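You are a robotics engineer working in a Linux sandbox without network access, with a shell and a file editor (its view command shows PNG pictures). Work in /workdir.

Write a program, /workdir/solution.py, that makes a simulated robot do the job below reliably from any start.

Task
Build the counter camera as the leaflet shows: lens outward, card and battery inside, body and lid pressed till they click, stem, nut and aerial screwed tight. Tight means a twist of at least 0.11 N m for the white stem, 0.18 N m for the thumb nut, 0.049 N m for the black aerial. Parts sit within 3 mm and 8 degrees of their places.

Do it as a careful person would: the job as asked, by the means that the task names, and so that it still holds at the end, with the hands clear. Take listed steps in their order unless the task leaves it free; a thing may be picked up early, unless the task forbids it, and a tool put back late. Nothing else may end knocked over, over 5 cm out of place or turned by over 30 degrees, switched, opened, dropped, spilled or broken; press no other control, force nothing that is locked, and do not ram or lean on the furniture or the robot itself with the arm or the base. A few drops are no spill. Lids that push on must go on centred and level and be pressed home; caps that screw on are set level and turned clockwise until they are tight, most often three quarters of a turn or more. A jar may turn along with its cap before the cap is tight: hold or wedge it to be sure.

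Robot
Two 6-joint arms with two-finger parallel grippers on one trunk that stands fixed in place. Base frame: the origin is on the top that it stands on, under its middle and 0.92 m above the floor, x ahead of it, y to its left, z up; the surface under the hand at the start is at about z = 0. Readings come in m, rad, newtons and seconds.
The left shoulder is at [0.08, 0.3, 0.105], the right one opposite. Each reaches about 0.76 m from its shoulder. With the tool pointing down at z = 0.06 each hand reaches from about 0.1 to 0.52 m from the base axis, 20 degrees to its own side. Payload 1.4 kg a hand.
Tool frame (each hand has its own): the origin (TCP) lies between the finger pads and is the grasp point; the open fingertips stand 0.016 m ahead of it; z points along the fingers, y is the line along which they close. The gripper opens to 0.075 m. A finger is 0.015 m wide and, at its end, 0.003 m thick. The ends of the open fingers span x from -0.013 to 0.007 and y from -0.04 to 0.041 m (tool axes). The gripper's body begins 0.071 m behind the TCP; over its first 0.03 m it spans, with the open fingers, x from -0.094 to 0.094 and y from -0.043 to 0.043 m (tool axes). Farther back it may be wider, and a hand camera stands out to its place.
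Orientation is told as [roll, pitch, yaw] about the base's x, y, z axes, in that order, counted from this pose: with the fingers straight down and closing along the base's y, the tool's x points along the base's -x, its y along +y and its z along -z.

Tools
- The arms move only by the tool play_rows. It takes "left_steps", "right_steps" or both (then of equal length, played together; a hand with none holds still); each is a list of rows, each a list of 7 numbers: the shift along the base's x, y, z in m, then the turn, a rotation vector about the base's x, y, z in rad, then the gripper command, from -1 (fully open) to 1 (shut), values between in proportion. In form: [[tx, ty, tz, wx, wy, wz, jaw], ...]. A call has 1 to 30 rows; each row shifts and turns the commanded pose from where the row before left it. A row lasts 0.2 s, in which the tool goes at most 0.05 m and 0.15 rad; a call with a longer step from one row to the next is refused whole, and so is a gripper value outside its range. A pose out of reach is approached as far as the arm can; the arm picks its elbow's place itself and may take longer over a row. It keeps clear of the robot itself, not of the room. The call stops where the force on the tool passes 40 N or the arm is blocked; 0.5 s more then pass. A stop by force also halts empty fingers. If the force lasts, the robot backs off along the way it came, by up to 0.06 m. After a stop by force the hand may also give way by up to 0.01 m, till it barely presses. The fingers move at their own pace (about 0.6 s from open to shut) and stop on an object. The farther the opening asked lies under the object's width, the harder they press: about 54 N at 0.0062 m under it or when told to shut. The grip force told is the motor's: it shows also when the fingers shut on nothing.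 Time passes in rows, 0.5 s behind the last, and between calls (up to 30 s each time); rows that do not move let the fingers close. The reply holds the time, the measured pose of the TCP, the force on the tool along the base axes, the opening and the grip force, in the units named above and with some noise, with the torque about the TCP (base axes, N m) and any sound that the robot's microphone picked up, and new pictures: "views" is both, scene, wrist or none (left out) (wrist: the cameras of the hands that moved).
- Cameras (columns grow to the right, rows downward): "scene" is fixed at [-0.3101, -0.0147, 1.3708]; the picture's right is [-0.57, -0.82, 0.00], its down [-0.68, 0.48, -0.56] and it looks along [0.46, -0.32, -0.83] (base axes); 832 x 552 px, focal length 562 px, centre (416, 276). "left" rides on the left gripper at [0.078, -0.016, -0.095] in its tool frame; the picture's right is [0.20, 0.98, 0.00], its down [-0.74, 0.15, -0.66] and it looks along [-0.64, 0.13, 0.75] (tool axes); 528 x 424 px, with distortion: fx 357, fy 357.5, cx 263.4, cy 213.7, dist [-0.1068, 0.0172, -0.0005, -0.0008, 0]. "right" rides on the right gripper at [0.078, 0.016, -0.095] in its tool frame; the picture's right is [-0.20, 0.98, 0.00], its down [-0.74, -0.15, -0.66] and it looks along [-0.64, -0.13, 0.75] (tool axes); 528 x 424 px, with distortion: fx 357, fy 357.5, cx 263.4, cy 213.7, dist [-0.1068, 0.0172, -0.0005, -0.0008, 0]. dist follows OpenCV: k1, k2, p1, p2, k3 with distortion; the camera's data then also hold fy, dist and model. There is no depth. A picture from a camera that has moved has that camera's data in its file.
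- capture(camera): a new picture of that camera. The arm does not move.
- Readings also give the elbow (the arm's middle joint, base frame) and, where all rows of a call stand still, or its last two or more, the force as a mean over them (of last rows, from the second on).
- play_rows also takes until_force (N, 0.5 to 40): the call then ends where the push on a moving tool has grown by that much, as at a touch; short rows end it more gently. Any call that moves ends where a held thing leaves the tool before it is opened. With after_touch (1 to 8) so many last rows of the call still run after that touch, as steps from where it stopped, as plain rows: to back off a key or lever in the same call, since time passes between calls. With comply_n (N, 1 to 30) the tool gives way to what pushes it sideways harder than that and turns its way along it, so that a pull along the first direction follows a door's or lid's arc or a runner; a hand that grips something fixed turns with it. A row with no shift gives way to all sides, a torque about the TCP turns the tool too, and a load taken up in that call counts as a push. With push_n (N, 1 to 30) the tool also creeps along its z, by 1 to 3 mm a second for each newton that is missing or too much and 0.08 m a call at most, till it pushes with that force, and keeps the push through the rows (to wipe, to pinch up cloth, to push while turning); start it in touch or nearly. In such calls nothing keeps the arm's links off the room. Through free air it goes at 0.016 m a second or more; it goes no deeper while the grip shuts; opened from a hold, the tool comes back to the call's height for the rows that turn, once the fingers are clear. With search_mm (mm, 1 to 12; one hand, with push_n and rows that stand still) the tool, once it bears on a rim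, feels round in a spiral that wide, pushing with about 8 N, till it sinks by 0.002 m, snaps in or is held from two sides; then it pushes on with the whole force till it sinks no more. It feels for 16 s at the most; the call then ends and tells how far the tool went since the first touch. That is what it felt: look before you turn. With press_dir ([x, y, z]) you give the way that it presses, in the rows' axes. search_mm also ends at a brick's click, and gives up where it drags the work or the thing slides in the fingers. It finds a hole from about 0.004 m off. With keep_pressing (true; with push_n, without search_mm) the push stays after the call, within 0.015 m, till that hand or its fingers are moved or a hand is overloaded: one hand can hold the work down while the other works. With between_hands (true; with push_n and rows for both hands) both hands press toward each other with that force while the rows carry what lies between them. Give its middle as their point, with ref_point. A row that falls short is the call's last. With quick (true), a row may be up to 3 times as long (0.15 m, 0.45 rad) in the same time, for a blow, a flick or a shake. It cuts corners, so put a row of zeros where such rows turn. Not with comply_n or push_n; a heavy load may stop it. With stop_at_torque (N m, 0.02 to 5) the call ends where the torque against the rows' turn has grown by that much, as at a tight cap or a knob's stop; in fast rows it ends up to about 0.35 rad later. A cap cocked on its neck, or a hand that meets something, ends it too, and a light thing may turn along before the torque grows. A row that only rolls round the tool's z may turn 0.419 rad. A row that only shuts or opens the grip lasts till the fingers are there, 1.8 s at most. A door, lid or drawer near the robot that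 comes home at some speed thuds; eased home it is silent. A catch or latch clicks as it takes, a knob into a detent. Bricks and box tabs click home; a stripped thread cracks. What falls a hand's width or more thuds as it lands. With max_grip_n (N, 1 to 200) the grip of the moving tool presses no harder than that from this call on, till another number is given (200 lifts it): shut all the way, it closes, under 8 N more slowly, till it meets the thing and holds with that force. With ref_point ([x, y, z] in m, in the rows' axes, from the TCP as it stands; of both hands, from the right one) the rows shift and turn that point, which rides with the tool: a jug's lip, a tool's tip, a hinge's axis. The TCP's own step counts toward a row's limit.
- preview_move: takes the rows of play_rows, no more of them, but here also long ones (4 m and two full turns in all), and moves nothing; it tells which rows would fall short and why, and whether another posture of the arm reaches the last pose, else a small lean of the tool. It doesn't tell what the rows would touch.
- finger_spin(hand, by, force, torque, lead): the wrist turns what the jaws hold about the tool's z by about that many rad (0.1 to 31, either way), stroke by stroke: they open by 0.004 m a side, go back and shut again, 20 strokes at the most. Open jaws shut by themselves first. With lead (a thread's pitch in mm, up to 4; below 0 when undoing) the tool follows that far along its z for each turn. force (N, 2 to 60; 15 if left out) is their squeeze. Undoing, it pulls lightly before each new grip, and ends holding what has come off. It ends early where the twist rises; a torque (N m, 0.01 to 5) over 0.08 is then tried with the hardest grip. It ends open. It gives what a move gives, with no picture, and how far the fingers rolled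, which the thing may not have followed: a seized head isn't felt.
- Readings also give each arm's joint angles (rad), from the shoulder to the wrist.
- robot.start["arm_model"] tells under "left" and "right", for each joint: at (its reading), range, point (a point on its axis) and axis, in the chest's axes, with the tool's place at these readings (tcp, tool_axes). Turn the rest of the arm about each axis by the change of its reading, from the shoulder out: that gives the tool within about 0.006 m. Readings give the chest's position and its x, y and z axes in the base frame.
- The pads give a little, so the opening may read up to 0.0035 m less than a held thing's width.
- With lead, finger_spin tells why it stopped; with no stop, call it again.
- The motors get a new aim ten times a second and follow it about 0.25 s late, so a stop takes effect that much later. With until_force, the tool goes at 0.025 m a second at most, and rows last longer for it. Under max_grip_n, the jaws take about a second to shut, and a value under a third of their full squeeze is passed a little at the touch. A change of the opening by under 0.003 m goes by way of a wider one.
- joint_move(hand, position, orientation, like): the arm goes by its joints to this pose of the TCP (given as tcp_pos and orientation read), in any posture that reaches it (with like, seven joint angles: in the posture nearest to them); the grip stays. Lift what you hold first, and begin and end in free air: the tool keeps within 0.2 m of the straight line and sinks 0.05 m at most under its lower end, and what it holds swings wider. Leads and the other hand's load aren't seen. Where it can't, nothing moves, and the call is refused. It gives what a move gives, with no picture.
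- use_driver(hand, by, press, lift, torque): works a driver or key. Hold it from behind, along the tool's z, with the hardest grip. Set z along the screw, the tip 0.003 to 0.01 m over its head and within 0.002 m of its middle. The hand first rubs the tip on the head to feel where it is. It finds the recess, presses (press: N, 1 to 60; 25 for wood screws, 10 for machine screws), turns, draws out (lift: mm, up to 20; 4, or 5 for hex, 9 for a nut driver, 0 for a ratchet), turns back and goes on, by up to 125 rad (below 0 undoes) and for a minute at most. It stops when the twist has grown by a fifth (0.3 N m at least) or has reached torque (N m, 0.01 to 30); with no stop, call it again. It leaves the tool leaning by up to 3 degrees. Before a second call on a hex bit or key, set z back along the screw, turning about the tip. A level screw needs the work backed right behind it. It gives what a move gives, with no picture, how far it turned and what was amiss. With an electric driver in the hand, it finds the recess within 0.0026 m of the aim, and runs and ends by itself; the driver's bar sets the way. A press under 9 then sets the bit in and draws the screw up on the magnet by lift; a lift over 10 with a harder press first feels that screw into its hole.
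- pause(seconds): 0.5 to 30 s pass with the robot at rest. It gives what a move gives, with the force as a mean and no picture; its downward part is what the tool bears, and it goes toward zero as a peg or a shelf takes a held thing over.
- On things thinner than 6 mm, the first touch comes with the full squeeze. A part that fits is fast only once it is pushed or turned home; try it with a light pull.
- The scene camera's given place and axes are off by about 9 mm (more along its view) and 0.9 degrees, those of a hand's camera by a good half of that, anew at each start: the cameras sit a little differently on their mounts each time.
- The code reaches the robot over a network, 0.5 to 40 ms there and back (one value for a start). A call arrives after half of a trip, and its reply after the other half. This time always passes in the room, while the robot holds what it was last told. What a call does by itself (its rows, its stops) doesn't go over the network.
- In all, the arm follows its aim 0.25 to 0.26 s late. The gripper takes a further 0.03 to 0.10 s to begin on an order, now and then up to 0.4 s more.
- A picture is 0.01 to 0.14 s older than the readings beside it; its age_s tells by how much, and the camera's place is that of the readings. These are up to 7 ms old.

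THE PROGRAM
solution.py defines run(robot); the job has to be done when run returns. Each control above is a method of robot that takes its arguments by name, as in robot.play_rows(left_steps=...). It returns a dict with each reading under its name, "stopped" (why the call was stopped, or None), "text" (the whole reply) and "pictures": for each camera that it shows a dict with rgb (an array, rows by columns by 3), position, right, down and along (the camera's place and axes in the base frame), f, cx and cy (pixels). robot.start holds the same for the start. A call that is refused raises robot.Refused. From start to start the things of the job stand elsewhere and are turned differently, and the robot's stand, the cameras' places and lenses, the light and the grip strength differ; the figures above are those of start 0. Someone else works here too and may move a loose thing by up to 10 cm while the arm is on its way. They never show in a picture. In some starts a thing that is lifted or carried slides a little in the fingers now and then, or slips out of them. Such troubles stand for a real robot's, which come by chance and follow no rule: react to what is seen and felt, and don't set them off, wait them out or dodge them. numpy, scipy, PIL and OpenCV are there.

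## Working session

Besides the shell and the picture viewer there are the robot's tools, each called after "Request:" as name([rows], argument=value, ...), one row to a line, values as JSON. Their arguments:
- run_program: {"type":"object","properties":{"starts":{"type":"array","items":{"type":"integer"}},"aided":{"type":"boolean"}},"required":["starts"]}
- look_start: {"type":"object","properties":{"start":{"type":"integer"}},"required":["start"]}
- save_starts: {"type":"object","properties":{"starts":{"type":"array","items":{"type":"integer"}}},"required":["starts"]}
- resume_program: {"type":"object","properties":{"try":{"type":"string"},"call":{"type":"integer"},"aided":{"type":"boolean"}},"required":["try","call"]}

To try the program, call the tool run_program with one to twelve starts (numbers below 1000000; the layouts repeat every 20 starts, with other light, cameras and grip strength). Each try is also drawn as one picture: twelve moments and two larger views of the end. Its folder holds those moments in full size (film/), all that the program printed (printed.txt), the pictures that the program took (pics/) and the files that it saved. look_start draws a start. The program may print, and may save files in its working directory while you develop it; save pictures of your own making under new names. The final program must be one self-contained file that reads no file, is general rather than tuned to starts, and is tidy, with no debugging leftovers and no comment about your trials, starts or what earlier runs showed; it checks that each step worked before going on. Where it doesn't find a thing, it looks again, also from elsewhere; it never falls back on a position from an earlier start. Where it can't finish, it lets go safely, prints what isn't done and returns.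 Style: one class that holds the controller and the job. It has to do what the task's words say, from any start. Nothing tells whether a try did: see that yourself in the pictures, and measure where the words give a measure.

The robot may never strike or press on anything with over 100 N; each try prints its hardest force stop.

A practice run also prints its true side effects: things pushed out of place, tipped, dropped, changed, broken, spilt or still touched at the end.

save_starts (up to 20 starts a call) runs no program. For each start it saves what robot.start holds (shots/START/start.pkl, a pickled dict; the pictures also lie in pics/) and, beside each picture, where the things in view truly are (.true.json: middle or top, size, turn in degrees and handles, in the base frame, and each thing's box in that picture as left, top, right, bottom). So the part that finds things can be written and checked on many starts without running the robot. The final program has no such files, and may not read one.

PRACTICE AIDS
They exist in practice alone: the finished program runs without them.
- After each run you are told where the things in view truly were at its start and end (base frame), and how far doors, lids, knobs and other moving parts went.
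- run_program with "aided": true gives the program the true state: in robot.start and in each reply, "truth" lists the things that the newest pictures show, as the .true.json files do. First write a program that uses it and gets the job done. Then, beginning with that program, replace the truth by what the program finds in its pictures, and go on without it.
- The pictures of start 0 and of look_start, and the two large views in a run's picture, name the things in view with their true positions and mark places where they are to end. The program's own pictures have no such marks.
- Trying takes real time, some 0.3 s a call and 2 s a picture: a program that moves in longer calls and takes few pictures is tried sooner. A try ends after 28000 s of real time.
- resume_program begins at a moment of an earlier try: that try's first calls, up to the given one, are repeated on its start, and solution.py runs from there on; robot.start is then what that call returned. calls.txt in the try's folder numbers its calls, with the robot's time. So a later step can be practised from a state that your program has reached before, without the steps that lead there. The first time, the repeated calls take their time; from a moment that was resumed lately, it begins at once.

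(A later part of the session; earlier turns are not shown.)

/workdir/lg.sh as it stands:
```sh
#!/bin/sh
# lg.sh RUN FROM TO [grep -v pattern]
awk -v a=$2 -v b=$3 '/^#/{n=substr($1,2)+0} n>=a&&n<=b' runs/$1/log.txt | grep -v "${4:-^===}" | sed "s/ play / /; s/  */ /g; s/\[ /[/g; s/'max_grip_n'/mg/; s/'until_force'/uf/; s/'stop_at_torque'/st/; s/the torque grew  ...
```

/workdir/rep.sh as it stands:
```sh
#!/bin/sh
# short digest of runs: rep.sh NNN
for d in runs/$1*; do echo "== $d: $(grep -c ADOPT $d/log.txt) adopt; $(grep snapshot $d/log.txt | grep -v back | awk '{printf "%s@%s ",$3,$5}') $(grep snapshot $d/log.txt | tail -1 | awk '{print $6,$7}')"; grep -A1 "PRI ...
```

Request:
run_program(starts=[28,29,30,31,32,33,34,35], aided=true)

```text
start 28: the program ran to its end; ended at 1616 s after 1260 calls; force stops 0; side effects: none; picture: runs/019_start28/film.png
truly, at the start (base frame, m): round black foot middle [0.195, 0.018, 0.017], turned -160.0 degrees; grey arm middle [0.371, 0.116, 0.013], turned 1.0 degrees; orange battery middle [0.345, -0.03, 0.029], turned 30.0 degrees; white stem middle [0.447, 0.229, 0.059], turned -85.0 degrees; thumb nut middle [0.528, 0.319, 0.008], turned -129.0 degrees; white camera body middle [0.456, -0.095, 0.036], turned -132.0 degrees; grey lid middle [0.328, -0.099, 0.012], turned -134.0 degrees; black aerial middle [0.452, 0.169, 0.052], turned -85.0 degrees; blue parts board middle [0.365, 0.192, 0.01], turned -85.0 degrees; green tray middle [0.527, -0.387, 0.008], turned -90.0 degrees; blue parts block middle [0.254, -0.201, 0.01], turned -77.0 degrees; small green bag middle [0.298, -0.47, 0.049], its own corners [[0.194, -0.388, 0.049], [0.184, -0.538, 0.049], [0.384, -0.551, 0.048], [0.394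, -0.401, 0.048]], 100% lying open; small red bag middle [0.296, -0.467, 0.045], its own corners [[0.187, -0.392, 0.044], [0.186, -0.542, 0.045], [0.386, -0.542, 0.044], [0.387, -0.392, 0.044]], 100% lying open; small red bag middle [0.297, -0.469, 0.041], its own corners [[0.187, -0.394, 0.041], [0.188, -0.544, 0.041], [0.388, -0.544, 0.04], [0.387, -0.394, 0.04]], 100% lying open; small blue bag middle [0.294, -0.468, 0.037], its own corners [[0.185, -0.394, 0.037], [0.185, -0.544, 0.036], [0.385, -0.543, 0.036], [0.385, -0.393, 0.036]], 100% lying open; small red bag middle [0.293, -0.465, 0.033], its own corners [[0.178, -0.399, 0.032], [0.189, -0.548, 0.032], [0.389, -0.533, 0.032], [0.377, -0.384, 0.032]], 100% lying open
truly, at the end (base frame, m): round black foot middle [0.196, 0.019, 0.017], turned -159.0 degrees; grey arm middle [0.196, -0.025, 0.104], turned 0.0 degrees; white stem middle [0.196, 0.019, 0.073], turned -125.0 degrees; thumb nut middle [0.196, 0.019, 0.119], turned 175.0 degrees; white camera body middle [0.197, -0.057, 0.139], turned 0.0 degrees; grey lid middle [0.197, -0.065, 0.177], turned 0.0 degrees; black aerial middle [0.452, 0.169, 0.052], turned -85.0 degrees; small green bag middle [0.298, -0.47, 0.049], its own corners [[0.194, -0.388, 0.049], [0.184, -0.538, 0.049], [0.384, -0.551, 0.048], [0.394, -0.401, 0.048]], 100% lying open; small red bag middle [0.296, -0.467, 0.045], its own corners [[0.187, -0.392, 0.044], [0.186, -0.542, 0.045], [0.386, -0.542, 0.044], [0.387, -0.392, 0.044]], 100% lying open; small red bag middle [0.294, -0.481, 0.051], its own corners [[0.19, -0.398, 0.051], [0.179, -0.547, 0.051], [0.379, -0.562, 0.05], [0.389, -0.412, 0.051]], 100% lying open; small blue bag middle [0.296, -0.48, 0.047], its own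 corners [[0.19, -0.4, 0.047], [0.183, -0.55, 0.047], [0.383, -0.559, 0.046], [0.39, -0.409, 0.046]], 100% lying open; small red bag middle [0.297, -0.469, 0.041], its own corners [[0.187, -0.394, 0.041], [0.188, -0.544, 0.041], [0.388, -0.544, 0.04], [0.387, -0.394, 0.04]], 100% lying open; small green bag middle [0.296, -0.48, 0.043], its own corners [[0.18, -0.415, 0.043], [0.193, -0.564, 0.042], [0.392, -0.548, 0.042], [0.38, -0.398, 0.042]], 100% lying open; small blue bag middle [0.294, -0.468, 0.037], its own corners [[0.185, -0.394, 0.037], [0.185, -0.544, 0.036], [0.385, -0.543, 0.036], [0.385, -0.393, 0.036]], 100% lying open; small red bag middle [0.293, -0.465, 0.033], its own corners [[0.178, -0.399, 0.032], [0.189, -0.548, 0.032], [0.389, -0.533, 0.032], [0.377, -0.384, 0.032]], 100% lying open; small blue bag middle [0.294, -0.481, 0.039], its own corners [[0.189, -0.399, 0.039], [0.18, -0.549, 0.038], [0.379, -0.562, 0.038], [0.389, -0.412, 0.038]], 100% lying open
truly, parts that move: spares drawer slides from 0 (shut) to 250 (open) mm: 0 at the start, 0 to 0 on the way, 0 at the end
Giving up: too many setbacks. Not done: lid, aerial

start 29: the program ran to its end; ended at 1084 s after 759 calls; force stops 0; side effects: none; picture: runs/019_start29/film.png
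truly, at the start (base frame, m): round black foot middle [0.153, -0.034, 0.017], turned 30.0 degrees; grey arm middle [0.26, 0.227, 0.023], turned 126.0 degrees; red memory card middle [0.191, -0.193, 0.024], turned -95.0 degrees; orange battery middle [0.275, -0.11, 0.029], turned 70.0 degrees; white stem middle [0.394, 0.26, 0.059], turned -74.0 degrees; thumb nut middle [0.368, 0.163, 0.016], turned 77.0 degrees; white camera body middle [0.391, -0.212, 0.036], turned 68.0 degrees; grey lid middle [0.409, -0.075, 0.012], turned -13.0 degrees; black aerial middle [0.411, 0.202, 0.052], turned -74.0 degrees; green tray middle [0.477, -0.387, 0.008], turned -90.0 degrees; blue parts board middle [0.321, 0.207, 0.01], turned -74.0 degrees; blue parts block middle [0.216, -0.195, 0.01], turned -95.0 degrees; small green bag middle [0.248, -0.47, 0.049], its own corners [[0.144, -0.388, 0.049], [0.134, -0.538, 0.049], [0.334, -0.551, 0.048], [0.344, -0.401, 0.048]], 100% lying open; small red bag middle [0.246, -0.467, 0.045], its own corners [[0.137, -0.392, 0.044], [0.136, -0.542, 0.045], [0.336, -0.542, 0.044], [0.337, -0.392, 0.044]], 100% lying open; small red bag middle [0.247, -0.469, 0.041], its own corners [[0.137, -0.394, 0.041], [0.138, -0.544, 0.041], [0.338, -0.544, 0.04], [0.337, -0.394, 0.04]], 100% lying open; small blue bag middle [0.244, -0.468, 0.037], its own corners [[0.135, -0.394, 0.037], [0.135, -0.544, 0.036], [0.335, -0.543, 0.036], [0.335, -0.393, 0.036]], 100% lying open
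truly, at the end (base frame, m): round black foot middle [0.153, -0.034, 0.017], turned 30.0 degrees; grey arm middle [0.193, -0.016, 0.104], turned 114.0 degrees; white stem middle [0.153, -0.034, 0.073], turned 140.0 degrees; thumb nut middle [0.153, -0.034, 0.119], turned -45.0 degrees; white camera body middle [0.222, -0.003, 0.139], turned 114.0 degrees; grey lid middle [0.231, 0.001, 0.178], turned -66.0 degrees; black aerial middle [0.196, -0.015, 0.209], turned -55.0 degrees; small green bag middle [0.248, -0.47, 0.049], its own corners [[0.144, -0.388, 0.049], [0.134, -0.538, 0.049], [0.334, -0.551, 0.048], [0.344, -0.401, 0.048]], 100% lying open; small red bag middle [0.246, -0.467, 0.045], its own corners [[0.137, -0.392, 0.044], [0.136, -0.542, 0.045], [0.336, -0.542, 0.044], [0.337, -0.392, 0.044]], 100% lying open; small red bag middle [0.244, -0.481, 0.051], its own corners [[0.14, -0.398, 0.051], [0.129, -0.547, 0.051], [0.329, -0.562, 0.05], [0.339, -0.412, 0.051]], 100% lying open; small red bag middle [0.247, -0.469, 0.041], its own corners [[0.137, -0.394, 0.041], [0.138, -0.544, 0.041], [0.338, -0.544, 0.04], [0.337, -0.394, 0.04]], 100% lying open; small blue bag middle [0.244, -0.468, 0.037], its own corners [[0.135, -0.394, 0.037], [0.135, -0.544, 0.036], [0.335, -0.543, 0.036], [0.335, -0.393, 0.036]], 100% lying open; small green bag middle [0.246, -0.48, 0.043], its own corners [[0.13, -0.415, 0.043], [0.143, -0.564, 0.042], [0.342, -0.548, 0.042], [0.33, -0.398, 0.042]], 100% lying open; small red bag middle [0.243, -0.465, 0.033], its own corners [[0.128, -0.399, 0.032], [0.139, -0.548, 0.032], [0.339, -0.533, 0.032], [0.327, -0.384, 0.032]], 100% lying open; small green bag middle [0.242, -0.478, 0.035], its own corners [[0.127, -0.411, 0.034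], [0.139, -0.561, 0.034], [0.339, -0.545, 0.034], [0.327, -0.396, 0.034]], 100% lying open; flat brown box middle [0.236, -0.474, 0.015], turned -90.0 degrees
truly, parts that move: spares drawer slides from 0 (shut) to 250 (open) mm: 0 at the start, 0 to 0 on the way, 0 at the end; stationery drawer slides from 0 (shut) to 250 (open) mm: 0 at the start, 0 to 0 on the way, 0 at the end
The camera is built.

start 30: the program ran to its end; ended at 1026 s after 676 calls; force stops 0; side effects: none; picture: runs/019_start30/film.png
truly, at the start (base frame, m): round black foot middle [0.289, 0.112, 0.017], turned -89.0 degrees; grey arm middle [0.204, 0.278, 0.018], turned -19.0 degrees; red memory card middle [0.194, -0.141, 0.024], turned -86.0 degrees; orange battery middle [0.23, -0.029, 0.029], turned 122.0 degrees; white stem middle [0.361, 0.323, 0.059], turned -99.0 degrees; thumb nut middle [0.388, 0.071, 0.008], turned 159.0 degrees; white camera body middle [0.414, -0.041, 0.036], turned 172.0 degrees; grey lid middle [0.145, -0.045, 0.012], turned 42.0 degrees; black aerial middle [0.352, 0.263, 0.052], turned -99.0 degrees; green tray middle [0.477, -0.287, 0.008], turned -90.0 degrees; blue parts board middle [0.272, 0.306, 0.01], turned -99.0 degrees; small green bag middle [0.248, -0.37, 0.049], its own corners [[0.144, -0.288, 0.049], [0.134, -0.438, 0.049], [0.334, -0.451, 0.048], [0.344, -0.301, 0.048]], 100% lying open; small red bag middle [0.246, -0.367, 0.045], its own corners [[0.137, -0.292, 0.044], [0.136, -0.442, 0.045], [0.336, -0.442, 0.044], [0.337, -0.292, 0.044]], 100% lying open; small red bag middle [0.244, -0.381, 0.051], its own corners [[0.14, -0.298, 0.051], [0.129, -0.447, 0.051], [0.329, -0.462, 0.05], [0.339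, -0.312, 0.051]], 100% lying open; small blue bag middle [0.244, -0.368, 0.037], its own corners [[0.135, -0.294, 0.037], [0.135, -0.444, 0.036], [0.335, -0.443, 0.036], [0.335, -0.293, 0.036]], 100% lying open; small green bag middle [0.246, -0.38, 0.043], its own corners [[0.13, -0.315, 0.043], [0.143, -0.464, 0.042], [0.342, -0.448, 0.042], [0.33, -0.298, 0.042]], 100% lying open
truly, at the end (base frame, m): round black foot middle [0.289, 0.112, 0.017], turned -89.0 degrees; red memory card middle [0.194, -0.141, 0.024], turned -86.0 degrees; orange battery middle [0.23, -0.029, 0.029], turned 122.0 degrees; white camera body middle [0.256, 0.18, 0.139], turned -154.0 degrees; grey lid middle [0.145, -0.045, 0.012], turned 42.0 degrees; black aerial middle [0.352, 0.263, 0.052], turned -99.0 degrees; small green bag middle [0.248, -0.37, 0.049], its own corners [[0.144, -0.288, 0.049], [0.134, -0.438, 0.049], [0.334, -0.451, 0.048], [0.344, -0.301, 0.048]], 100% lying open; small red bag middle [0.244, -0.381, 0.051], its own corners [[0.14, -0.298, 0.051], [0.129, -0.447, 0.051], [0.329, -0.462, 0.05], [0.339, -0.312, 0.051]], 100% lying open; small blue bag middle [0.246, -0.38, 0.047], its own corners [[0.14, -0.3, 0.047], [0.133, -0.45, 0.047], [0.333, -0.459, 0.046], [0.34, -0.309, 0.046]], 100% lying open; small red bag middle [0.246, -0.367, 0.045], its own corners [[0.137, -0.292, 0.044], [0.136, -0.442, 0.045], [0.336, -0.442, 0.044], [0.337, -0.292, 0.044]], 100% lying open; small green bag middle [0.246, -0.38, 0.043], its own corners [[0.13, -0.315, 0.043], [0.143, -0.464, 0.042], [0.342, -0.448, 0.042], [0.33, -0.298, 0.042]], 100% lying open; small red bag middle [0.247, -0.369, 0.041], its own corners [[0.137, -0.294, 0.041], [0.138, -0.444, 0.041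], [0.338, -0.444, 0.04], [0.337, -0.294, 0.04]], 100% lying open; small blue bag middle [0.244, -0.368, 0.037], its own corners [[0.135, -0.294, 0.037], [0.135, -0.444, 0.036], [0.335, -0.443, 0.036], [0.335, -0.293, 0.036]], 100% lying open; small green bag middle [0.242, -0.378, 0.035], its own corners [[0.127, -0.311, 0.034], [0.139, -0.461, 0.034], [0.339, -0.445, 0.034], [0.327, -0.296, 0.034]], 100% lying open; small red bag middle [0.243, -0.365, 0.033], its own corners [[0.128, -0.299, 0.032], [0.139, -0.448, 0.032], [0.339, -0.433, 0.032], [0.327, -0.284, 0.032]], 100% lying open; flat brown box middle [0.236, -0.374, 0.015], turned -90.0 degrees
truly, parts that move: spares drawer slides from 0 (shut) to 250 (open) mm: 0 at the start, 0 to 0 on the way, 0 at the end
Giving up: too many setbacks. Not done: card, battery, lid, aerial

start 31: the program ran to its end; ended at 2738 s after 2723 calls; force stops 0; side effects: none; picture: runs/019_start31/film.png
truly, at the start (base frame, m): round black foot middle [0.393, -0.034, 0.017], turned 66.0 degrees; grey arm middle [0.223, 0.097, 0.007], turned -15.0 degrees; red memory card middle [0.278, -0.226, 0.024], turned -91.0 degrees; orange battery middle [0.467, 0.099, 0.029], turned 148.0 degrees; white stem middle [0.452, 0.233, 0.059], turned -91.0 degrees; thumb nut middle [0.188, 0.283, 0.008], turned 157.0 degrees; white camera body middle [0.469, -0.2, 0.036], turned -148.0 degrees; grey lid middle [0.133, -0.063, 0.012], turned 130.0 degrees; black aerial middle [0.452, 0.173, 0.052], turned -91.0 degrees; blue parts board middle [0.367, 0.203, 0.01], turned -91.0 degrees; blue parts block middle [0.304, -0.226, 0.01], turned -91.0 degrees; green tray middle [0.527, -0.387, 0.008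], turned -90.0 degrees; small green bag middle [0.298, -0.47, 0.049], its own corners [[0.194, -0.388, 0.049], [0.184, -0.538, 0.049], [0.384, -0.551, 0.048], [0.394, -0.401, 0.048]], 100% lying open; small red bag middle [0.296, -0.467, 0.045], its own corners [[0.187, -0.392, 0.044], [0.186, -0.542, 0.045], [0.386, -0.542, 0.044], [0.387, -0.392, 0.044]], 100% lying open; small red bag middle [0.297, -0.469, 0.041], its own corners [[0.187, -0.394, 0.041], [0.188, -0.544, 0.041], [0.388, -0.544, 0.04], [0.387, -0.394, 0.04]], 100% lying open; small blue bag middle [0.294, -0.468, 0.037], its own corners [[0.185, -0.394, 0.037], [0.185, -0.544, 0.036], [0.385, -0.543, 0.036], [0.385, -0.393, 0.036]], 100% lying open
truly, at the end (base frame, m): round black foot middle [0.393, -0.034, 0.017], turned 65.0 degrees; grey arm middle [0.349, -0.033, 0.104], turned -92.0 degrees; red memory card middle [0.278, -0.226, 0.024], turned -91.0 degrees; orange battery middle [0.467, 0.099, 0.029], turned 148.0 degrees; white stem middle [0.393, -0.034, 0.073], turned -139.0 degrees; thumb nut middle [0.393, -0.034, 0.119], turned -14.0 degrees; white camera body middle [0.469, -0.2, 0.036], turned -148.0 degrees; grey lid middle [0.133, -0.063, 0.012], turned 130.0 degrees; black aerial middle [0.452, 0.173, 0.052], turned -91.0 degrees; small green bag middle [0.298, -0.47, 0.049], its own corners [[0.194, -0.388, 0.049], [0.184, -0.538, 0.049], [0.384, -0.551, 0.048], [0.394, -0.401, 0.048]], 100% lying open; small red bag middle [0.296, -0.467, 0.045], its own corners [[0.187, -0.392, 0.044], [0.186, -0.542, 0.045], [0.386, -0.542, 0.044], [0.387, -0.392, 0.044]], 100% lying open; small red bag middle [0.294, -0.481, 0.051], its own corners [[0.19, -0.398, 0.051], [0.179,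 -0.547, 0.051], [0.379, -0.562, 0.05], [0.389, -0.412, 0.051]], 100% lying open; small red bag middle [0.297, -0.469, 0.041], its own corners [[0.187, -0.394, 0.041], [0.188, -0.544, 0.041], [0.388, -0.544, 0.04], [0.387, -0.394, 0.04]], 100% lying open; small green bag middle [0.296, -0.48, 0.043], its own corners [[0.18, -0.415, 0.043], [0.193, -0.564, 0.042], [0.392, -0.548, 0.042], [0.38, -0.398, 0.042]], 100% lying open; small blue bag middle [0.294, -0.468, 0.037], its own corners [[0.185, -0.394, 0.037], [0.185, -0.544, 0.036], [0.385, -0.543, 0.036], [0.385, -0.393, 0.036]], 100% lying open; small red bag middle [0.293, -0.465, 0.033], its own corners [[0.178, -0.399, 0.032], [0.189, -0.548, 0.032], [0.389, -0.533, 0.032], [0.377, -0.384, 0.032]], 100% lying open
truly, parts that move: spares drawer slides from 0 (shut) to 250 (open) mm: 0 at the start, 0 to 0 on the way, 0 at the end
Giving up: too many setbacks. Not done: nut, body, card, battery, lid, aerial

start 32: the program ran to its end; ended at 1251 s after 874 calls; force stops 0; side effects: none; picture: runs/019_start32/film.png
truly, at the start (base frame, m): round black foot middle [0.33, 0.012, 0.017], turned -70.0 degrees; grey arm middle [0.361, 0.221, 0.015], turned 174.0 degrees; red memory card middle [0.158, -0.07, 0.024], turned -90.0 degrees; orange battery middle [0.185, -0.161, 0.029], turned -10.0 degrees; white stem middle [0.46, 0.243, 0.059], turned -87.0 degrees; thumb nut middle [0.217, 0.156, 0.008], turned -98.0 degrees; white camera body middle [0.471, -0.118, 0.036], turned 97.0 degrees; grey lid middle [0.151, 0.081, 0.012], turned 180.0 degrees; black aerial middle [0.463, 0.183, 0.052], turned -87.0 degrees; blue parts board middle [0.376, 0.209, 0.01], turned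 -87.0 degrees; green tray middle [0.527, -0.387, 0.008], turned -90.0 degrees; small green bag middle [0.298, -0.47, 0.049], its own corners [[0.194, -0.388, 0.049], [0.184, -0.538, 0.049], [0.384, -0.551, 0.048], [0.394, -0.401, 0.048]], 100% lying open; small red bag middle [0.296, -0.467, 0.045], its own corners [[0.187, -0.392, 0.044], [0.186, -0.542, 0.045], [0.386, -0.542, 0.044], [0.387, -0.392, 0.044]], 100% lying open; small red bag middle [0.297, -0.469, 0.041], its own corners [[0.187, -0.394, 0.041], [0.188, -0.544, 0.041], [0.388, -0.544, 0.04], [0.387, -0.394, 0.04]], 100% lying open; small blue bag middle [0.294, -0.468, 0.037], its own corners [[0.185, -0.394, 0.037], [0.185, -0.544, 0.036], [0.385, -0.543, 0.036], [0.385, -0.393, 0.036]], 100% lying open; small red bag middle [0.293, -0.465, 0.033], its own corners [[0.178, -0.399, 0.032], [0.189, -0.548, 0.032], [0.389, -0.533, 0.032], [0.377, -0.384, 0.032]], 100% lying open
truly, at the end (base frame, m): round black foot middle [0.33, 0.012, 0.017], turned -71.0 degrees; grey arm middle [0.316, 0.053, 0.104], turned -162.0 degrees; white stem middle [0.33, 0.012, 0.073], turned -89.0 degrees; thumb nut middle [0.33, 0.012, 0.119], turned -136.0 degrees; white camera body middle [0.306, 0.084, 0.139], turned -162.0 degrees; grey lid middle [0.303, 0.092, 0.177], turned -162.0 degrees; black aerial middle [0.315, 0.056, 0.209], turned -58.0 degrees; small green bag middle [0.298, -0.47, 0.049], its own corners [[0.194, -0.388, 0.049], [0.184, -0.538, 0.049], [0.384, -0.551, 0.048], [0.394, -0.401, 0.048]], 100% lying open; small red bag middle [0.296, -0.467, 0.045], its own corners [[0.187, -0.392, 0.044], [0.186, -0.542, 0.045], [0.386, -0.542, 0.044], [0.387, -0.392, 0.044]], 100% lying open; small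 red bag middle [0.294, -0.481, 0.051], its own corners [[0.19, -0.398, 0.051], [0.179, -0.547, 0.051], [0.379, -0.562, 0.05], [0.389, -0.412, 0.051]], 100% lying open; small blue bag middle [0.296, -0.48, 0.047], its own corners [[0.19, -0.4, 0.047], [0.183, -0.55, 0.047], [0.383, -0.559, 0.046], [0.39, -0.409, 0.046]], 100% lying open; small red bag middle [0.297, -0.469, 0.041], its own corners [[0.187, -0.394, 0.041], [0.188, -0.544, 0.041], [0.388, -0.544, 0.04], [0.387, -0.394, 0.04]], 100% lying open; small blue bag middle [0.294, -0.468, 0.037], its own corners [[0.185, -0.394, 0.037], [0.185, -0.544, 0.036], [0.385, -0.543, 0.036], [0.385, -0.393, 0.036]], 100% lying open; small green bag middle [0.296, -0.48, 0.043], its own corners [[0.18, -0.415, 0.043], [0.193, -0.564, 0.042], [0.392, -0.548, 0.042], [0.38, -0.398, 0.042]], 100% lying open; small red bag middle [0.293, -0.465, 0.033], its own corners [[0.178, -0.399, 0.032], [0.189, -0.548, 0.032], [0.389, -0.533, 0.032], [0.377, -0.384, 0.032]], 100% lying open; small blue bag middle [0.294, -0.481, 0.039], its own corners [[0.189, -0.399, 0.039], [0.18, -0.549, 0.038], [0.379, -0.562, 0.038], [0.389, -0.412, 0.038]], 100% lying open
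truly, parts that move: spares drawer slides from 0 (shut) to 250 (open) mm: 0 at the start, 0 to 0 on the way, 0 at the end; stationery drawer slides from 0 (shut) to 250 (open) mm: 0 at the start, 0 to 0 on the way, 0 at the end
The camera is built.

start 33: the program ran to its end; ended at 845 s after 309 calls; force stops 0; side effects: none; picture: runs/019_start33/film.png
truly, at the start (base frame, m): round black foot middle [0.17, 0.008, 0.017], turned 101.0 degrees; grey arm middle [0.438, 0.078, 0.007], turned 38.0 degrees; red memory card middle [0.285, -0.137, 0.024], turned -112.0 degrees; orange battery middle [0.301, 0.082, 0.029], turned -136.0 degrees; white stem middle [0.444, 0.271, 0.059], turned -108.0 degrees; thumb nut middle [0.525, 0.227, 0.008], turned 167.0 degrees; white camera body middle [0.458, -0.073, 0.036], turned -27.0 degrees; grey lid middle [0.209, -0.24, 0.012], turned 81.0 degrees; black aerial middle [0.426, 0.214, 0.052], turned -108.0 degrees; blue parts board middle [0.354, 0.268, 0.01], turned -108.0 degrees; small green bag middle [0.298, -0.42, 0.049], its own corners [[0.194, -0.338, 0.049], [0.184, -0.488, 0.049], [0.384, -0.501, 0.048], [0.394, -0.351, 0.048]], 100% lying open; small red bag middle [0.296, -0.417, 0.045], its own corners [[0.187, -0.342, 0.044], [0.186, -0.492, 0.045], [0.386, -0.492, 0.044], [0.387, -0.342, 0.044]], 100% lying open; green tray middle [0.527, -0.337, 0.008], turned -90.0 degrees; small blue bag middle [0.294, -0.418, 0.037], its own corners [[0.185, -0.344, 0.037], [0.185, -0.494, 0.036], [0.385, -0.493, 0.036], [0.385, -0.343, 0.036]], 100% lying open; small red bag middle [0.293, -0.415, 0.033], its own corners [[0.178, -0.349, 0.032], [0.189, -0.498, 0.032], [0.389, -0.483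, 0.032], [0.377, -0.334, 0.032]], 100% lying open; small red bag middle [0.294, -0.431, 0.051], its own corners [[0.19, -0.348, 0.051], [0.179, -0.497, 0.051], [0.379, -0.512, 0.05], [0.389, -0.362, 0.051]], 100% lying open
truly, at the end (base frame, m): round black foot middle [0.17, 0.008, 0.017], turned 101.0 degrees; grey arm middle [0.438, 0.078, 0.007], turned 38.0 degrees; red memory card middle [0.285, -0.137, 0.024], turned -112.0 degrees; orange battery middle [0.301, 0.082, 0.029], turned -136.0 degrees; white stem middle [0.444, 0.271, 0.059], turned -108.0 degrees; thumb nut middle [0.525, 0.227, 0.008], turned 167.0 degrees; white camera body middle [0.458, -0.073, 0.036], turned -27.0 degrees; grey lid middle [0.209, -0.24, 0.012], turned 81.0 degrees; black aerial middle [0.426, 0.214, 0.052], turned -108.0 degrees; small green bag middle [0.298, -0.42, 0.049], its own corners [[0.194, -0.338, 0.049], [0.184, -0.488, 0.049], [0.384, -0.501, 0.048], [0.394, -0.351, 0.048]], 100% lying open; small red bag middle [0.294, -0.431, 0.051], its own corners [[0.19, -0.348, 0.051], [0.179, -0.497, 0.051], [0.379, -0.512, 0.05], [0.389, -0.362, 0.051]], 100% lying open; small red bag middle [0.296, -0.417, 0.045], its own corners [[0.187, -0.342, 0.044], [0.186, -0.492, 0.045], [0.386, -0.492, 0.044], [0.387, -0.342, 0.044]], 100% lying open; small green bag middle [0.296, -0.43, 0.043], its own corners [[0.18, -0.365, 0.043], [0.193, -0.514, 0.042], [0.392, -0.498, 0.042], [0.38, -0.348, 0.042]], 100% lying open; small blue bag middle [0.294, -0.418, 0.037], its own corners [[0.185, -0.344, 0.037], [0.185, -0.494, 0.036], [0.385, -0.493, 0.036], [0.385, -0.343, 0.036]], 100% lying open; small red bag middle [0.293, -0.415, 0.033], its own corners [[0.178, -0.349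, 0.032], [0.189, -0.498, 0.032], [0.389, -0.483, 0.032], [0.377, -0.334, 0.032]], 100% lying open; blue parts board middle [0.354, 0.268, 0.01], turned -108.0 degrees
truly, parts that move: stationery drawer slides from 0 (shut) to 250 (open) mm: 0 at the start, 0 to 0 on the way, 0 at the end; spares drawer slides from 0 (shut) to 250 (open) mm: 0 at the start, 0 to 0 on the way, 0 at the end
Giving up: found no leaflet and no body. Not done: stem, arm, nut, body, card, battery, lid, aerial

start 34: the program ran to its end; ended at 453 s after 244 calls; force stops 0; side effects: none; picture: runs/019_start34/film.png
truly, at the start (base frame, m): round black foot middle [0.344, 0.077, 0.017], turned -92.0 degrees; grey arm middle [0.244, 0.233, 0.016], turned 128.0 degrees; red memory card middle [0.131, -0.017, 0.024], turned -90.0 degrees; orange battery middle [0.437, -0.142, 0.029], turned 135.0 degrees; white stem middle [0.437, 0.334, 0.059], turned -77.0 degrees; thumb nut middle [0.352, 0.313, 0.016], turned 103.0 degrees; white camera body middle [0.469, -0.059, 0.036], turned -159.0 degrees; grey lid middle [0.231, 0.074, 0.012], turned -170.0 degrees; black aerial middle [0.45, 0.276, 0.052], turned -77.0 degrees; blue parts board middle [0.361, 0.286, 0.01], turned -77.0 degrees; small green bag middle [0.298, -0.42, 0.049], its own corners [[0.194, -0.338, 0.049], [0.184, -0.488, 0.049], [0.384, -0.501, 0.048], [0.394, -0.351, 0.048]], 100% lying open; small red bag middle [0.296, -0.417, 0.045], its own corners [[0.187, -0.342, 0.044], [0.186, -0.492, 0.045], [0.386, -0.492, 0.044], [0.387, -0.342, 0.044]], 100% lying open; small red bag middle [0.297, -0.419, 0.041], its own corners [[0.187, -0.344, 0.041], [0.188, -0.494, 0.041], [0.388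, -0.494, 0.04], [0.387, -0.344, 0.04]], 100% lying open; green tray middle [0.527, -0.337, 0.008], turned -90.0 degrees; small blue bag middle [0.294, -0.418, 0.037], its own corners [[0.185, -0.344, 0.037], [0.185, -0.494, 0.036], [0.385, -0.493, 0.036], [0.385, -0.343, 0.036]], 100% lying open; small red bag middle [0.293, -0.415, 0.033], its own corners [[0.178, -0.349, 0.032], [0.189, -0.498, 0.032], [0.389, -0.483, 0.032], [0.377, -0.334, 0.032]], 100% lying open
truly, at the end (base frame, m): round black foot middle [0.344, 0.077, 0.017], turned -92.0 degrees; grey arm middle [0.179, 0.23, 0.007], turned 127.0 degrees; red memory card middle [0.131, -0.017, 0.024], turned -90.0 degrees; orange battery middle [0.437, -0.142, 0.029], turned 135.0 degrees; white stem middle [0.344, 0.077, 0.073], turned -93.0 degrees; thumb nut middle [0.352, 0.313, 0.016], turned 103.0 degrees; white camera body middle [0.469, -0.059, 0.036], turned -159.0 degrees; grey lid middle [0.231, 0.074, 0.012], turned -170.0 degrees; black aerial middle [0.45, 0.276, 0.052], turned -77.0 degrees; small green bag middle [0.298, -0.42, 0.049], its own corners [[0.194, -0.338, 0.049], [0.184, -0.488, 0.049], [0.384, -0.501, 0.048], [0.394, -0.351, 0.048]], 100% lying open; small red bag middle [0.294, -0.431, 0.051], its own corners [[0.19, -0.348, 0.051], [0.179, -0.497, 0.051], [0.379, -0.512, 0.05], [0.389, -0.362, 0.051]], 100% lying open; small red bag middle [0.296, -0.417, 0.045], its own corners [[0.187, -0.342, 0.044], [0.186, -0.492, 0.045], [0.386, -0.492, 0.044], [0.387, -0.342, 0.044]], 100% lying open; small red bag middle [0.297, -0.419, 0.041], its own corners [[0.187, -0.344, 0.041], [0.188, -0.494, 0.041], [0.388, -0.494, 0.04], [0.387, -0.344, 0.04]], 100% lying open; small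 green bag middle [0.296, -0.43, 0.043], its own corners [[0.18, -0.365, 0.043], [0.193, -0.514, 0.042], [0.392, -0.498, 0.042], [0.38, -0.348, 0.042]], 100% lying open; small blue bag middle [0.294, -0.418, 0.037], its own corners [[0.185, -0.344, 0.037], [0.185, -0.494, 0.036], [0.385, -0.493, 0.036], [0.385, -0.343, 0.036]], 100% lying open; small blue bag middle [0.294, -0.431, 0.039], its own corners [[0.189, -0.349, 0.039], [0.18, -0.499, 0.038], [0.379, -0.512, 0.038], [0.389, -0.362, 0.038]], 100% lying open
truly, parts that move: spares drawer slides from 0 (shut) to 250 (open) mm: 0 at the start, 0 to 0 on the way, 0 at the end; stationery drawer slides from 0 (shut) to 250 (open) mm: 0 at the start, 0 to 0 on the way, 0 at the end
Giving up: too many setbacks. Not done: arm, nut, body, card, battery, lid, aerial

start 35: the program ran to its end; ended at 1383 s after 863 calls; force stops 0; side effects: none; picture: runs/019_start35/film.png
truly, at the start (base frame, m): round black foot middle [0.228, 0.002, 0.017], turned 177.0 degrees; grey arm middle [0.258, 0.329, 0.02], turned -128.0 degrees; red memory card middle [0.222, -0.166, 0.024], turned -79.0 degrees; orange battery middle [0.281, 0.115, 0.029], turned 95.0 degrees; white stem middle [0.413, 0.246, 0.059], turned -107.0 degrees; thumb nut middle [0.136, 0.104, 0.008], turned 138.0 degrees; white camera body middle [0.423, -0.133, 0.036], turned -169.0 degrees; grey lid middle [0.069, -0.133, 0.012], turned -55.0 degrees; black aerial middle [0.395, 0.189, 0.052], turned -107.0 degrees; blue parts board middle [0.323, 0.243, 0.01], turned -107.0 degrees; green tray middle [0.477, -0.337, 0.008], turned -90.0 degrees; small green bag middle [0.248, -0.42, 0.049], its own corners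 [[0.144, -0.338, 0.049], [0.134, -0.488, 0.049], [0.334, -0.501, 0.048], [0.344, -0.351, 0.048]], 100% lying open; small red bag middle [0.246, -0.417, 0.045], its own corners [[0.137, -0.342, 0.044], [0.136, -0.492, 0.045], [0.336, -0.492, 0.044], [0.337, -0.342, 0.044]], 100% lying open; small red bag middle [0.247, -0.419, 0.041], its own corners [[0.137, -0.344, 0.041], [0.138, -0.494, 0.041], [0.338, -0.494, 0.04], [0.337, -0.344, 0.04]], 100% lying open; small blue bag middle [0.244, -0.418, 0.037], its own corners [[0.135, -0.344, 0.037], [0.135, -0.494, 0.036], [0.335, -0.493, 0.036], [0.335, -0.343, 0.036]], 100% lying open; small red bag middle [0.243, -0.415, 0.033], its own corners [[0.128, -0.349, 0.032], [0.139, -0.498, 0.032], [0.339, -0.483, 0.032], [0.327, -0.334, 0.032]], 100% lying open
truly, at the end (base frame, m): round black foot middle [0.228, 0.002, 0.017], turned 176.0 degrees; grey arm middle [0.271, 0.01, 0.104], turned 100.0 degrees; white stem middle [0.228, 0.002, 0.073], turned -169.0 degrees; thumb nut middle [0.228, 0.002, 0.119], turned 108.0 degrees; white camera body middle [0.303, 0.016, 0.139], turned 100.0 degrees; grey lid middle [0.311, 0.017, 0.178], turned -80.0 degrees; black aerial middle [0.274, 0.011, 0.209], turned -68.0 degrees; small green bag middle [0.248, -0.42, 0.049], its own corners [[0.144, -0.338, 0.049], [0.134, -0.488, 0.049], [0.334, -0.501, 0.048], [0.344, -0.351, 0.048]], 100% lying open; small red bag middle [0.244, -0.431, 0.051], its own corners [[0.14, -0.348, 0.051], [0.129, -0.497, 0.051], [0.329, -0.512, 0.05], [0.339, -0.362, 0.051]], 100% lying open; small red bag middle [0.246, -0.417, 0.045], its own corners [[0.137, -0.342, 0.044], [0.136, -0.492, 0.045], [0.336, -0.492, 0.044], [0.337, -0.342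, 0.044]], 100% lying open; small blue bag middle [0.246, -0.43, 0.047], its own corners [[0.14, -0.35, 0.047], [0.133, -0.5, 0.047], [0.333, -0.509, 0.046], [0.34, -0.359, 0.046]], 100% lying open; small red bag middle [0.247, -0.419, 0.041], its own corners [[0.137, -0.344, 0.041], [0.138, -0.494, 0.041], [0.338, -0.494, 0.04], [0.337, -0.344, 0.04]], 100% lying open; small green bag middle [0.246, -0.43, 0.043], its own corners [[0.13, -0.365, 0.043], [0.143, -0.514, 0.042], [0.342, -0.498, 0.042], [0.33, -0.348, 0.042]], 100% lying open; small blue bag middle [0.244, -0.418, 0.037], its own corners [[0.135, -0.344, 0.037], [0.135, -0.494, 0.036], [0.335, -0.493, 0.036], [0.335, -0.343, 0.036]], 100% lying open; small blue bag middle [0.244, -0.431, 0.039], its own corners [[0.139, -0.349, 0.039], [0.13, -0.499, 0.038], [0.329, -0.512, 0.038], [0.339, -0.362, 0.038]], 100% lying open; small red bag middle [0.243, -0.415, 0.033], its own corners [[0.128, -0.349, 0.032], [0.139, -0.498, 0.032], [0.339, -0.483, 0.032], [0.327, -0.334, 0.032]], 100% lying open
truly, parts that move: spares drawer slides from 0 (shut) to 250 (open) mm: 0 at the start, 0 to 0 on the way, 0 at the end; stationery drawer slides from 0 (shut) to 250 (open) mm: 0 at the start, 0 to 0 on the way, 0 at the end
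The camera is built.
```

```bash
cd /workdir; ./rep.sh 019 | cut -c1-600; grep "MOVED\|SLID\|FINAL\|BEARINGS" runs/019*/log.txt | sed 's/runs.019_//; s/.log.txt//' | cut -c1-150
```

```text
== runs/019_start28: 15 adopt; stem@89 arm@200 nut@232 body@400 card@435 battery@478 lid@670  t1609 cpu250
the battery did not go into its seat @ 642 a latch did not take @ 796 a latch did not take @ 871 a latch did not take @ 946 a latch did not take @ 1023 a latch did not take @ 1103 a latch did not take @ 1180 a latch did not take @ 1258 PRINT Giving up: too many setbacks. Not done: lid, aerial 

430 snap 1;691 pop 0;728 snap 1;745 pop 0;762 snap 1;775 pop 0;787 snap 1;818 pop 0;835 snap 1;849 pop 0;867 snap 1;893 pop 0;896 snap 1;897 pop 0;927 snap 1;930 pop 0;1049 snap 1;1050 pop 0;
== runs/019_start29: 16 adopt; stem@44 arm@154 nut@188 body@447 card@486 battery@519 lid@553 aerial@598 retighten@758  t1081 cpu167
PRINT The camera is built. 

481 snap 1;550 snap 2;629 pop 1;756 snap 2;758 snap 3;
== runs/019_start30: 13 adopt; stem@161 arm@284 nut@470 body@641 card@674  t1017 cpu217
the arm did not go into its seat @ 390 no hand gets the card to its seat @ 674 no hand gets the card to its seat @ 674 no hand gets the card to its seat @ 674 no hand gets the card to its seat @ 674 no hand gets the card to its seat @ 674 no hand gets the card to its seat @ 674 no hand gets the card to its seat @ 674 PRINT Giving up: too many setbacks. Not done: card, battery, lid, aerial 

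669 snap 1;
== runs/019_start31: 12 adopt; stem@32 arm@150 nut@189  t2727 cpu356
the nut did not come tight @ 645 the nut did not come tight @ 981 the nut did not come tight @ 1318 the nut did not come tight @ 1667 the nut did not come tight @ 2011 the nut did not come tight @ 2363 the nut did not come tight @ 2719 PRINT Giving up: too many setbacks. Not done: nut, body, card, battery, lid, aerial 


== runs/019_start32: 19 adopt; stem@143 arm@261 nut@307 body@510 card@572 battery@612 lid@652 aerial@689 retighten@872  t1244 cpu232
the arm slipped out of the fingers @ 272 PRINT The camera is built. 

567 snap 1;687 snap 2;734 pop 1;869 snap 2;
== runs/019_start33: 12 adopt;  
PRINT Giving up: found no leaflet and no body. Not done: stem, arm, nut, body, card, battery, lid, aerial 


== runs/019_start34: 16 adopt; stem@116 arm@230  t444 cpu109
the arm was not where it had been seen @ 233 the left arm found no free way @ 236 the left arm found no free way @ 237 the left arm found no free way @ 238 the left arm found no free way @ 239 the left arm found no free way @ 240 the left arm found no free way @ 241 PRINT Giving up: too many setbacks. Not done: arm, nut, body, card, battery, lid, aerial 


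== runs/019_start35: 15 adopt; stem@175 arm@288 nut@341 body@507 card@543 battery@591 lid@621 aerial@659 retighten@862  t1374 cpu275
no hand has room to get there @ 845 PRINT The camera is built. 

538 snap 1;656 snap 2;694 pop 1;859 snap 2;
start28:SLID 212 arm [  -0.4   -1.     3.4 -105.8   64.4    4.7]
start28:SLID 503 battery [ -0.3  -3.   -2.  -29.4   0.1  11.2]
start28:SLID 513 battery [  -1.2   -6.     0.8 -144.4   25.3   -8.3]
start28:SLID 535 battery [   0.2   -4.9   -1.2 -100.8   -2.6    2.6]
start28:SLID 579 battery [ -0.1  -3.5   0.6 -74.8   2.3  12.3]
start28:SLID 623 battery [  0.3  -3.9  -1.4 -63.9  -4.8   6. ]
start28:SLID 695 lid [ -0.3   1.5  -6.9 -25.6  12.8  -7.9]
start28:SLID 701 lid [-0.3 -2.3  7.1 11.   2.4 26.7]
start29:MOVED 163 arm [0.26, 0.227, 0.023] 126.0 [0.257, 0.236, 0.024] 135.0 7
start29:SLID 171 arm [  8.7  -4.1  -2.4  23.   15.3 144.3]
start29:BEARINGS [114.1 114.5 113.7 115.1 114.9 115.6]
start29:FINAL foot 30 stem-foot 110 arm-stem -26 nut-stem 175 aerial-body -169
start31:SLID 164 arm [ -3.7   0.5  -4.1  49.8  -3.5 -71. ]
start31:SLID 202 nut [   0.9   -0.8   -0.4  -50.  -126.1  212.1]
start31:SLID 207 nut [  -0.5    0.4    1.    25.6   87.7 -132.8]
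start31:SLID 226 nut [ -2.9  -1.    0.  -28.1 117.  -63.7]
start31:SLID 231 nut [ -0.3  -0.5   0.2  30.7 -97.   46.6]
start31:SLID 258 nut [ -3.3  -0.8  -1.6 -18.5 -52.7  71.9]
start31:SLID 267 nut [  3.7   0.7   1.1   7.6  64.  -40. ]
start31:SLID 268 nut [ -3.   -2.   -2.5 -27.1  -6.6  54.9]
start31:SLID 273 nut [   4.3    3.1    1.5   57.4    8.5 -118.8]
start31:SLID 286 nut [ -1.3  -0.9  -0.5 -11.3 -66.2  82.2]
start32:SLID 294 arm [ 0.2  2.6 -2.3 24.6 26.2 -5.8]
start32:SLID 326 nut [   0.7    0.4   -0.3   41.6 -112.1  223.8]
start32:SLID 334 nut [  -1.     0.3   -0.1  -37.4  109.9 -171.5]
start32:SLID 525 body [ 0.3  0.4 -4.3 -9.8 -3.3  1.2]
start32:SLID 533 body [ -0.2  -2.7  -5.4 -78.    4.5  -1. ]
start32:SLID 700 aerial [  1.1  -2.9   0.3 -98.1 -37.4  11.2]
start32:BEARINGS [-160.4 -161.  -161.1 -160.8 -160.8 -161.3]
start32:FINAL foot -71 stem-foot -18 arm-stem -73 nut-stem -47 aerial-body 104
start34:MOVED 231 arm [0.244, 0.233, 0.016] 128.0 [0.179, 0.23, 0.007] 127.0 0
start35:SLID 204 stem [   5.3   -6.8   -2.9 -144.3 -118.8  -63.9]
start35:SLID 302 arm [  -5.6   -2.2    3.9  -83.    -9.7 -105.2]
start35:BEARINGS [102.1 102.  102.4 102.2 102.1  99.4]
start35:FINAL foot 176 stem-foot 15 arm-stem -91 nut-stem -83 aerial-body -168
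```

```bash
cd /workdir; W=150 ./lg.sh 019_start34 229 238 xxx; grep "ADOPT" runs/019_start33/log.txt | cut -c1-130; grep "look" runs/019_start33/log.txt | sed -n '20,24p' | cut -c1-170; ls runs/019_start33 | head -20 | tr '\n' ' '
```

```text
#229 l n9 [340.9 75.7 82.2] F[2 -0 1] M0.02 w31.5 g0 
#230 l n7 [338.8 75.6 142.3] F[-2 2 -2] M-0.03 w31.5 g0 
DONE stem [342 76 72] y6 | true [344, 77, 73] -93.0 0 rise -0.0 foot -92 stem-foot -1
=== snapshot arm call 230 cpu100
bearing -160
PICK 230 left arm yaw 105 pitch 20
MOVED 231 arm [0.244, 0.233, 0.016] 128.0 [0.179, 0.23, 0.007] 127.0 0
#231 l n15 [203.7 204.7 54.6] F[1 0 -0] M0.02 w42.0 g0 
#232 join l n0 [204.4 204.5 53.4] F[-1 1 0] M0.00 w42.0 g0 
#233 look l left:91/95/0 arm:92/26/3! foot:33/83/3 lid:46/86/0 bloc:37/89/1 card:13/81/6w
ADOPT 233 arm [174 227 7] y127 | true [179, 230, 7] 127.0 0 merit 0.88
PRINT Setback: the arm was not where it had been seen
=== snapshot back233 call 233 cpu107
#234 l n8 [189.1 266.7 102 ] F[0 0 -1] M-0.01 w74.8 g0 
#235 look l left:103/95/0 boar:172/64/27! foot:44/80/1 bloc:98/89/9 lid:81/96/1 arm:147/85/0
PICK 235 left arm yaw 120 pitch 20
#236 l n6 [162.8 218.7 58.7] F[1 2 1] M0.01 w74.8 g0 left hand out of reach, approached as far as the arm can: row 4 (row 4: the arm would meet the ro
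PRINT Setback: the left arm found no free way
=== snapshot back236 call 236 cpu108
PICK 236 left arm yaw 120 pitch 20
#237 l n4 [162.8 218.7 58.7] F[1 0 -0] M0.01 w74.8 g0 left hand out of reach, approached as far as the arm can: row 1 (row 1: the arm would meet the r
PRINT Setback: the left arm found no free way
=== snapshot back237 call 237 cpu109
PICK 237 left arm yaw 120 pitch 20
#238 l n4 [162.8 218.7 58.6] F[-0 -0 0] M0.00 w74.8 g0 left hand out of reach, approached as far as the arm can: row 1 (row 1: the arm would meet the 
PRINT Setback: the left arm found no free way
=== snapshot back238 call 238 cpu109
PICK 238 left arm yaw 120 pitch 20
ADOPT 8 aerial [426 211  51] y164 t0 | true [426, 214, 52] -108.0 0 merit 0.91
ADOPT 8 nut [532 219   7] y-77 t0 | true [525, 227, 8] 167.0 0 merit 0.89
ADOPT 10 block [ 308 -144   10] y-109 t0 | true [309, -147, 10] -112.0 0 merit 0.95
ADOPT 10 card [ 283 -134   24] y70 t1 | true [285, -137, 24] -112.0 0 merit 0.65
ADOPT 12 foot [168  13  17] y-0 t0 | true [170, 8, 17] 101.0 0 merit 0.78
ADOPT 12 lid [ 206 -236   12] y81 t0 | true [209, -240, 12] 81.0 0 merit 0.79
ADOPT 14 battery [297  82  28] y-134 t0 | true [301, 82, 29] -136.0 0 merit 0.84
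ADOPT 16 board [351 269   6] y-107 t0 | true [354, 268, 10] -108.0 0 merit 0.75
ADOPT 18 stem [442 272  57] y23 t1 | true [444, 271, 59] -108.0 0 merit 0.75
ADOPT 32 arm [435  77   7] y37 t0 | true [438, 78, 7] 38.0 0 merit 0.86
ADOPT 216 board [350 272   6] y-107 t1 | true [354, 268, 10] -108.0 0 merit 0.67
ADOPT 243 board [348 271   5] y-107 t1 | true [354, 268, 10] -108.0 0 merit 0.73
#46   look l left:103/98/0 boar:265/70/10w
#48   look r righ:100/89/0 bloc:103/92/0 lid:81/89/0 card:26/75/0
#50   look l left:103/98/0 boar:85/58/4 stem:32/96/9 nut:21/94/10
#52   look r righ:100/91/0 boar:258/70/5w
#54   look r righ:100/93/0 arm:10/70/0w!
calls.txt film film.png log.txt ov_008.jpg ov_010.jpg ov_012.jpg ov_014.jpg ov_016.jpg ov_018.jpg ov_020.jpg ov_022.jpg ov_024.jpg ov_026.jpg ov_028.jpg ov_030.jpg ov_032.jpg ov_034.jpg ov_036.jpg ov_038.jpg 
```

```bash
cd /workdir; grep "FEEL" runs/019*/log.txt | sed 's/runs.019_start//; s/.log.txt:FEEL//; s/  */ /g; s/\[ /[/g' | awk '{k=$1" "$3; if(k!=p){printf "\n%s @%s:",k,$2; p=k}; printf " %s",($0~/True/)?"T":"f"}' | tr '\n' ';' | cut -c1-2500; echo; grep "FEEL" runs/019_start28/log.txt | grep "battery\|lid\|card" | sed 's/  */ /g' | cut -c1-110; grep DONE runs/019_start28/log.txt | cut -c1-120
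```

```text
;28 stem @114: T;28 arm @224: T;28 nut @260: T;28 body @425: T;28 card @460: f T;28 battery @508: f f f f f f f T;28 lid @699: T T;29 stem @67: T;29 arm @180: T;29 nut @213: T;29 body @476: T;29 card @511: T;29 battery @544: T;29 lid @582: f T;29 aerial @620: T;30 stem @187: f T;30 arm @305: f f f f f f f f f f f T;30 nut @495: T;30 body @664: T;31 stem @61: T;31 arm @181: T;31 nut @217: T f f f T;32 stem @168: T;32 arm @299: T;32 nut @329: f T;32 body @544: f T;32 card @603: T;32 battery @643: T;32 lid @670: T;32 aerial @713: T T;34 stem @143: T;35 stem @200: T;35 arm @318: f T;35 nut @363: T;35 body @533: T;35 card @571: f T;35 battery @613: T;35 lid @645: T;35 aerial @685: T

FEEL 460 card [ 0.2 0.4 22.2 -2.8 1.5 -2.4] False 3 -> [ 1.8 -0.5 20.4]
FEEL 470 card [-0.6 -0.4 24.9 -3.4 -1.8 -7.5] True 1 -> [ 0.3 -0.6 16.5]
FEEL 508 battery [ 0.9 4.6 57.9 28.8 -14.1 0.7] False 3 -> [ 2.8 8.6 56.9]
FEEL 530 battery [ 0.5 5.8 57.6 27.6 -14.7 10. ] False 3 -> [ 1.1 7.6 59.4]
FEEL 552 battery [ 1.8 3.8 57. 25.2 -14.3 3.7] False 3 -> [ 3.3 5.6 57.8]
FEEL 574 battery [ 2.2 5.9 57.5 23.3 -19.1 2.5] False 3 -> [ 4.3 8.2 57.7]
FEEL 596 battery [ 2.5 4.5 56.8 21.3 -25.2 3.8] False 3 -> [ 4.1 4.9 56.5]
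FEEL 618 battery [ 3.2 5.9 56.8 23.3 -20.3 13.1] False 3 -> [ 3.8 8.1 56.3]
FEEL 638 battery [ 1. 3.3 51.3 13.6 -12. 2.4] False 3 -> [ 3.8 2.7 48.7]
FEEL 661 battery [-1.1 -2.5 46.3 -3.4 4.9 -2.8] True 2 -> [ 1.8 -1. 35.4]
FEEL 699 lid [ 0.6 -0.9 8.7 -1. -1.6 -1.7] True 1 -> [ 0.5 -1.1 1.8]
FEEL 715 lid [-0.5 0.1 8.4 -1.1 -1.4 5.2] True 1 -> [-0.3 0.2 3.4]
DONE stem [195   6  72] y3 t0 | true [195, 18, 73] -127.0 0 rise 0.0 foot -160 stem-foot 33
DONE arm [195 -41 101] y0 t6 | true [195, -26, 101] 0.0 6 rise -2.6 foot -160 stem-foot 33 arm-stem 127
DONE nut [194   4 118] y10 t0 | true [195, 18, 119] 172.0 0 rise 0.0 foot -160 stem-foot 33 arm-stem 124 nut-stem -61
DONE body [191 -73 140] y-3 t1 | true [192, -58, 139] -3.0 0 rise 0.4 foot -160 stem-foot 33 arm-stem 124 nut-stem -61
DONE card [191 -67 166] y-3 t1 | true [192, -53, 166] -3.0 0 rise -0.6 foot -160 stem-foot 33 arm-stem 124 nut-stem -61
DONE battery [191 -88 154] y-3 t1 | true [192, -74, 154] -3.0 0 rise -1.0 foot -160 stem-foot 33 arm-stem 125 nut-stem -
```

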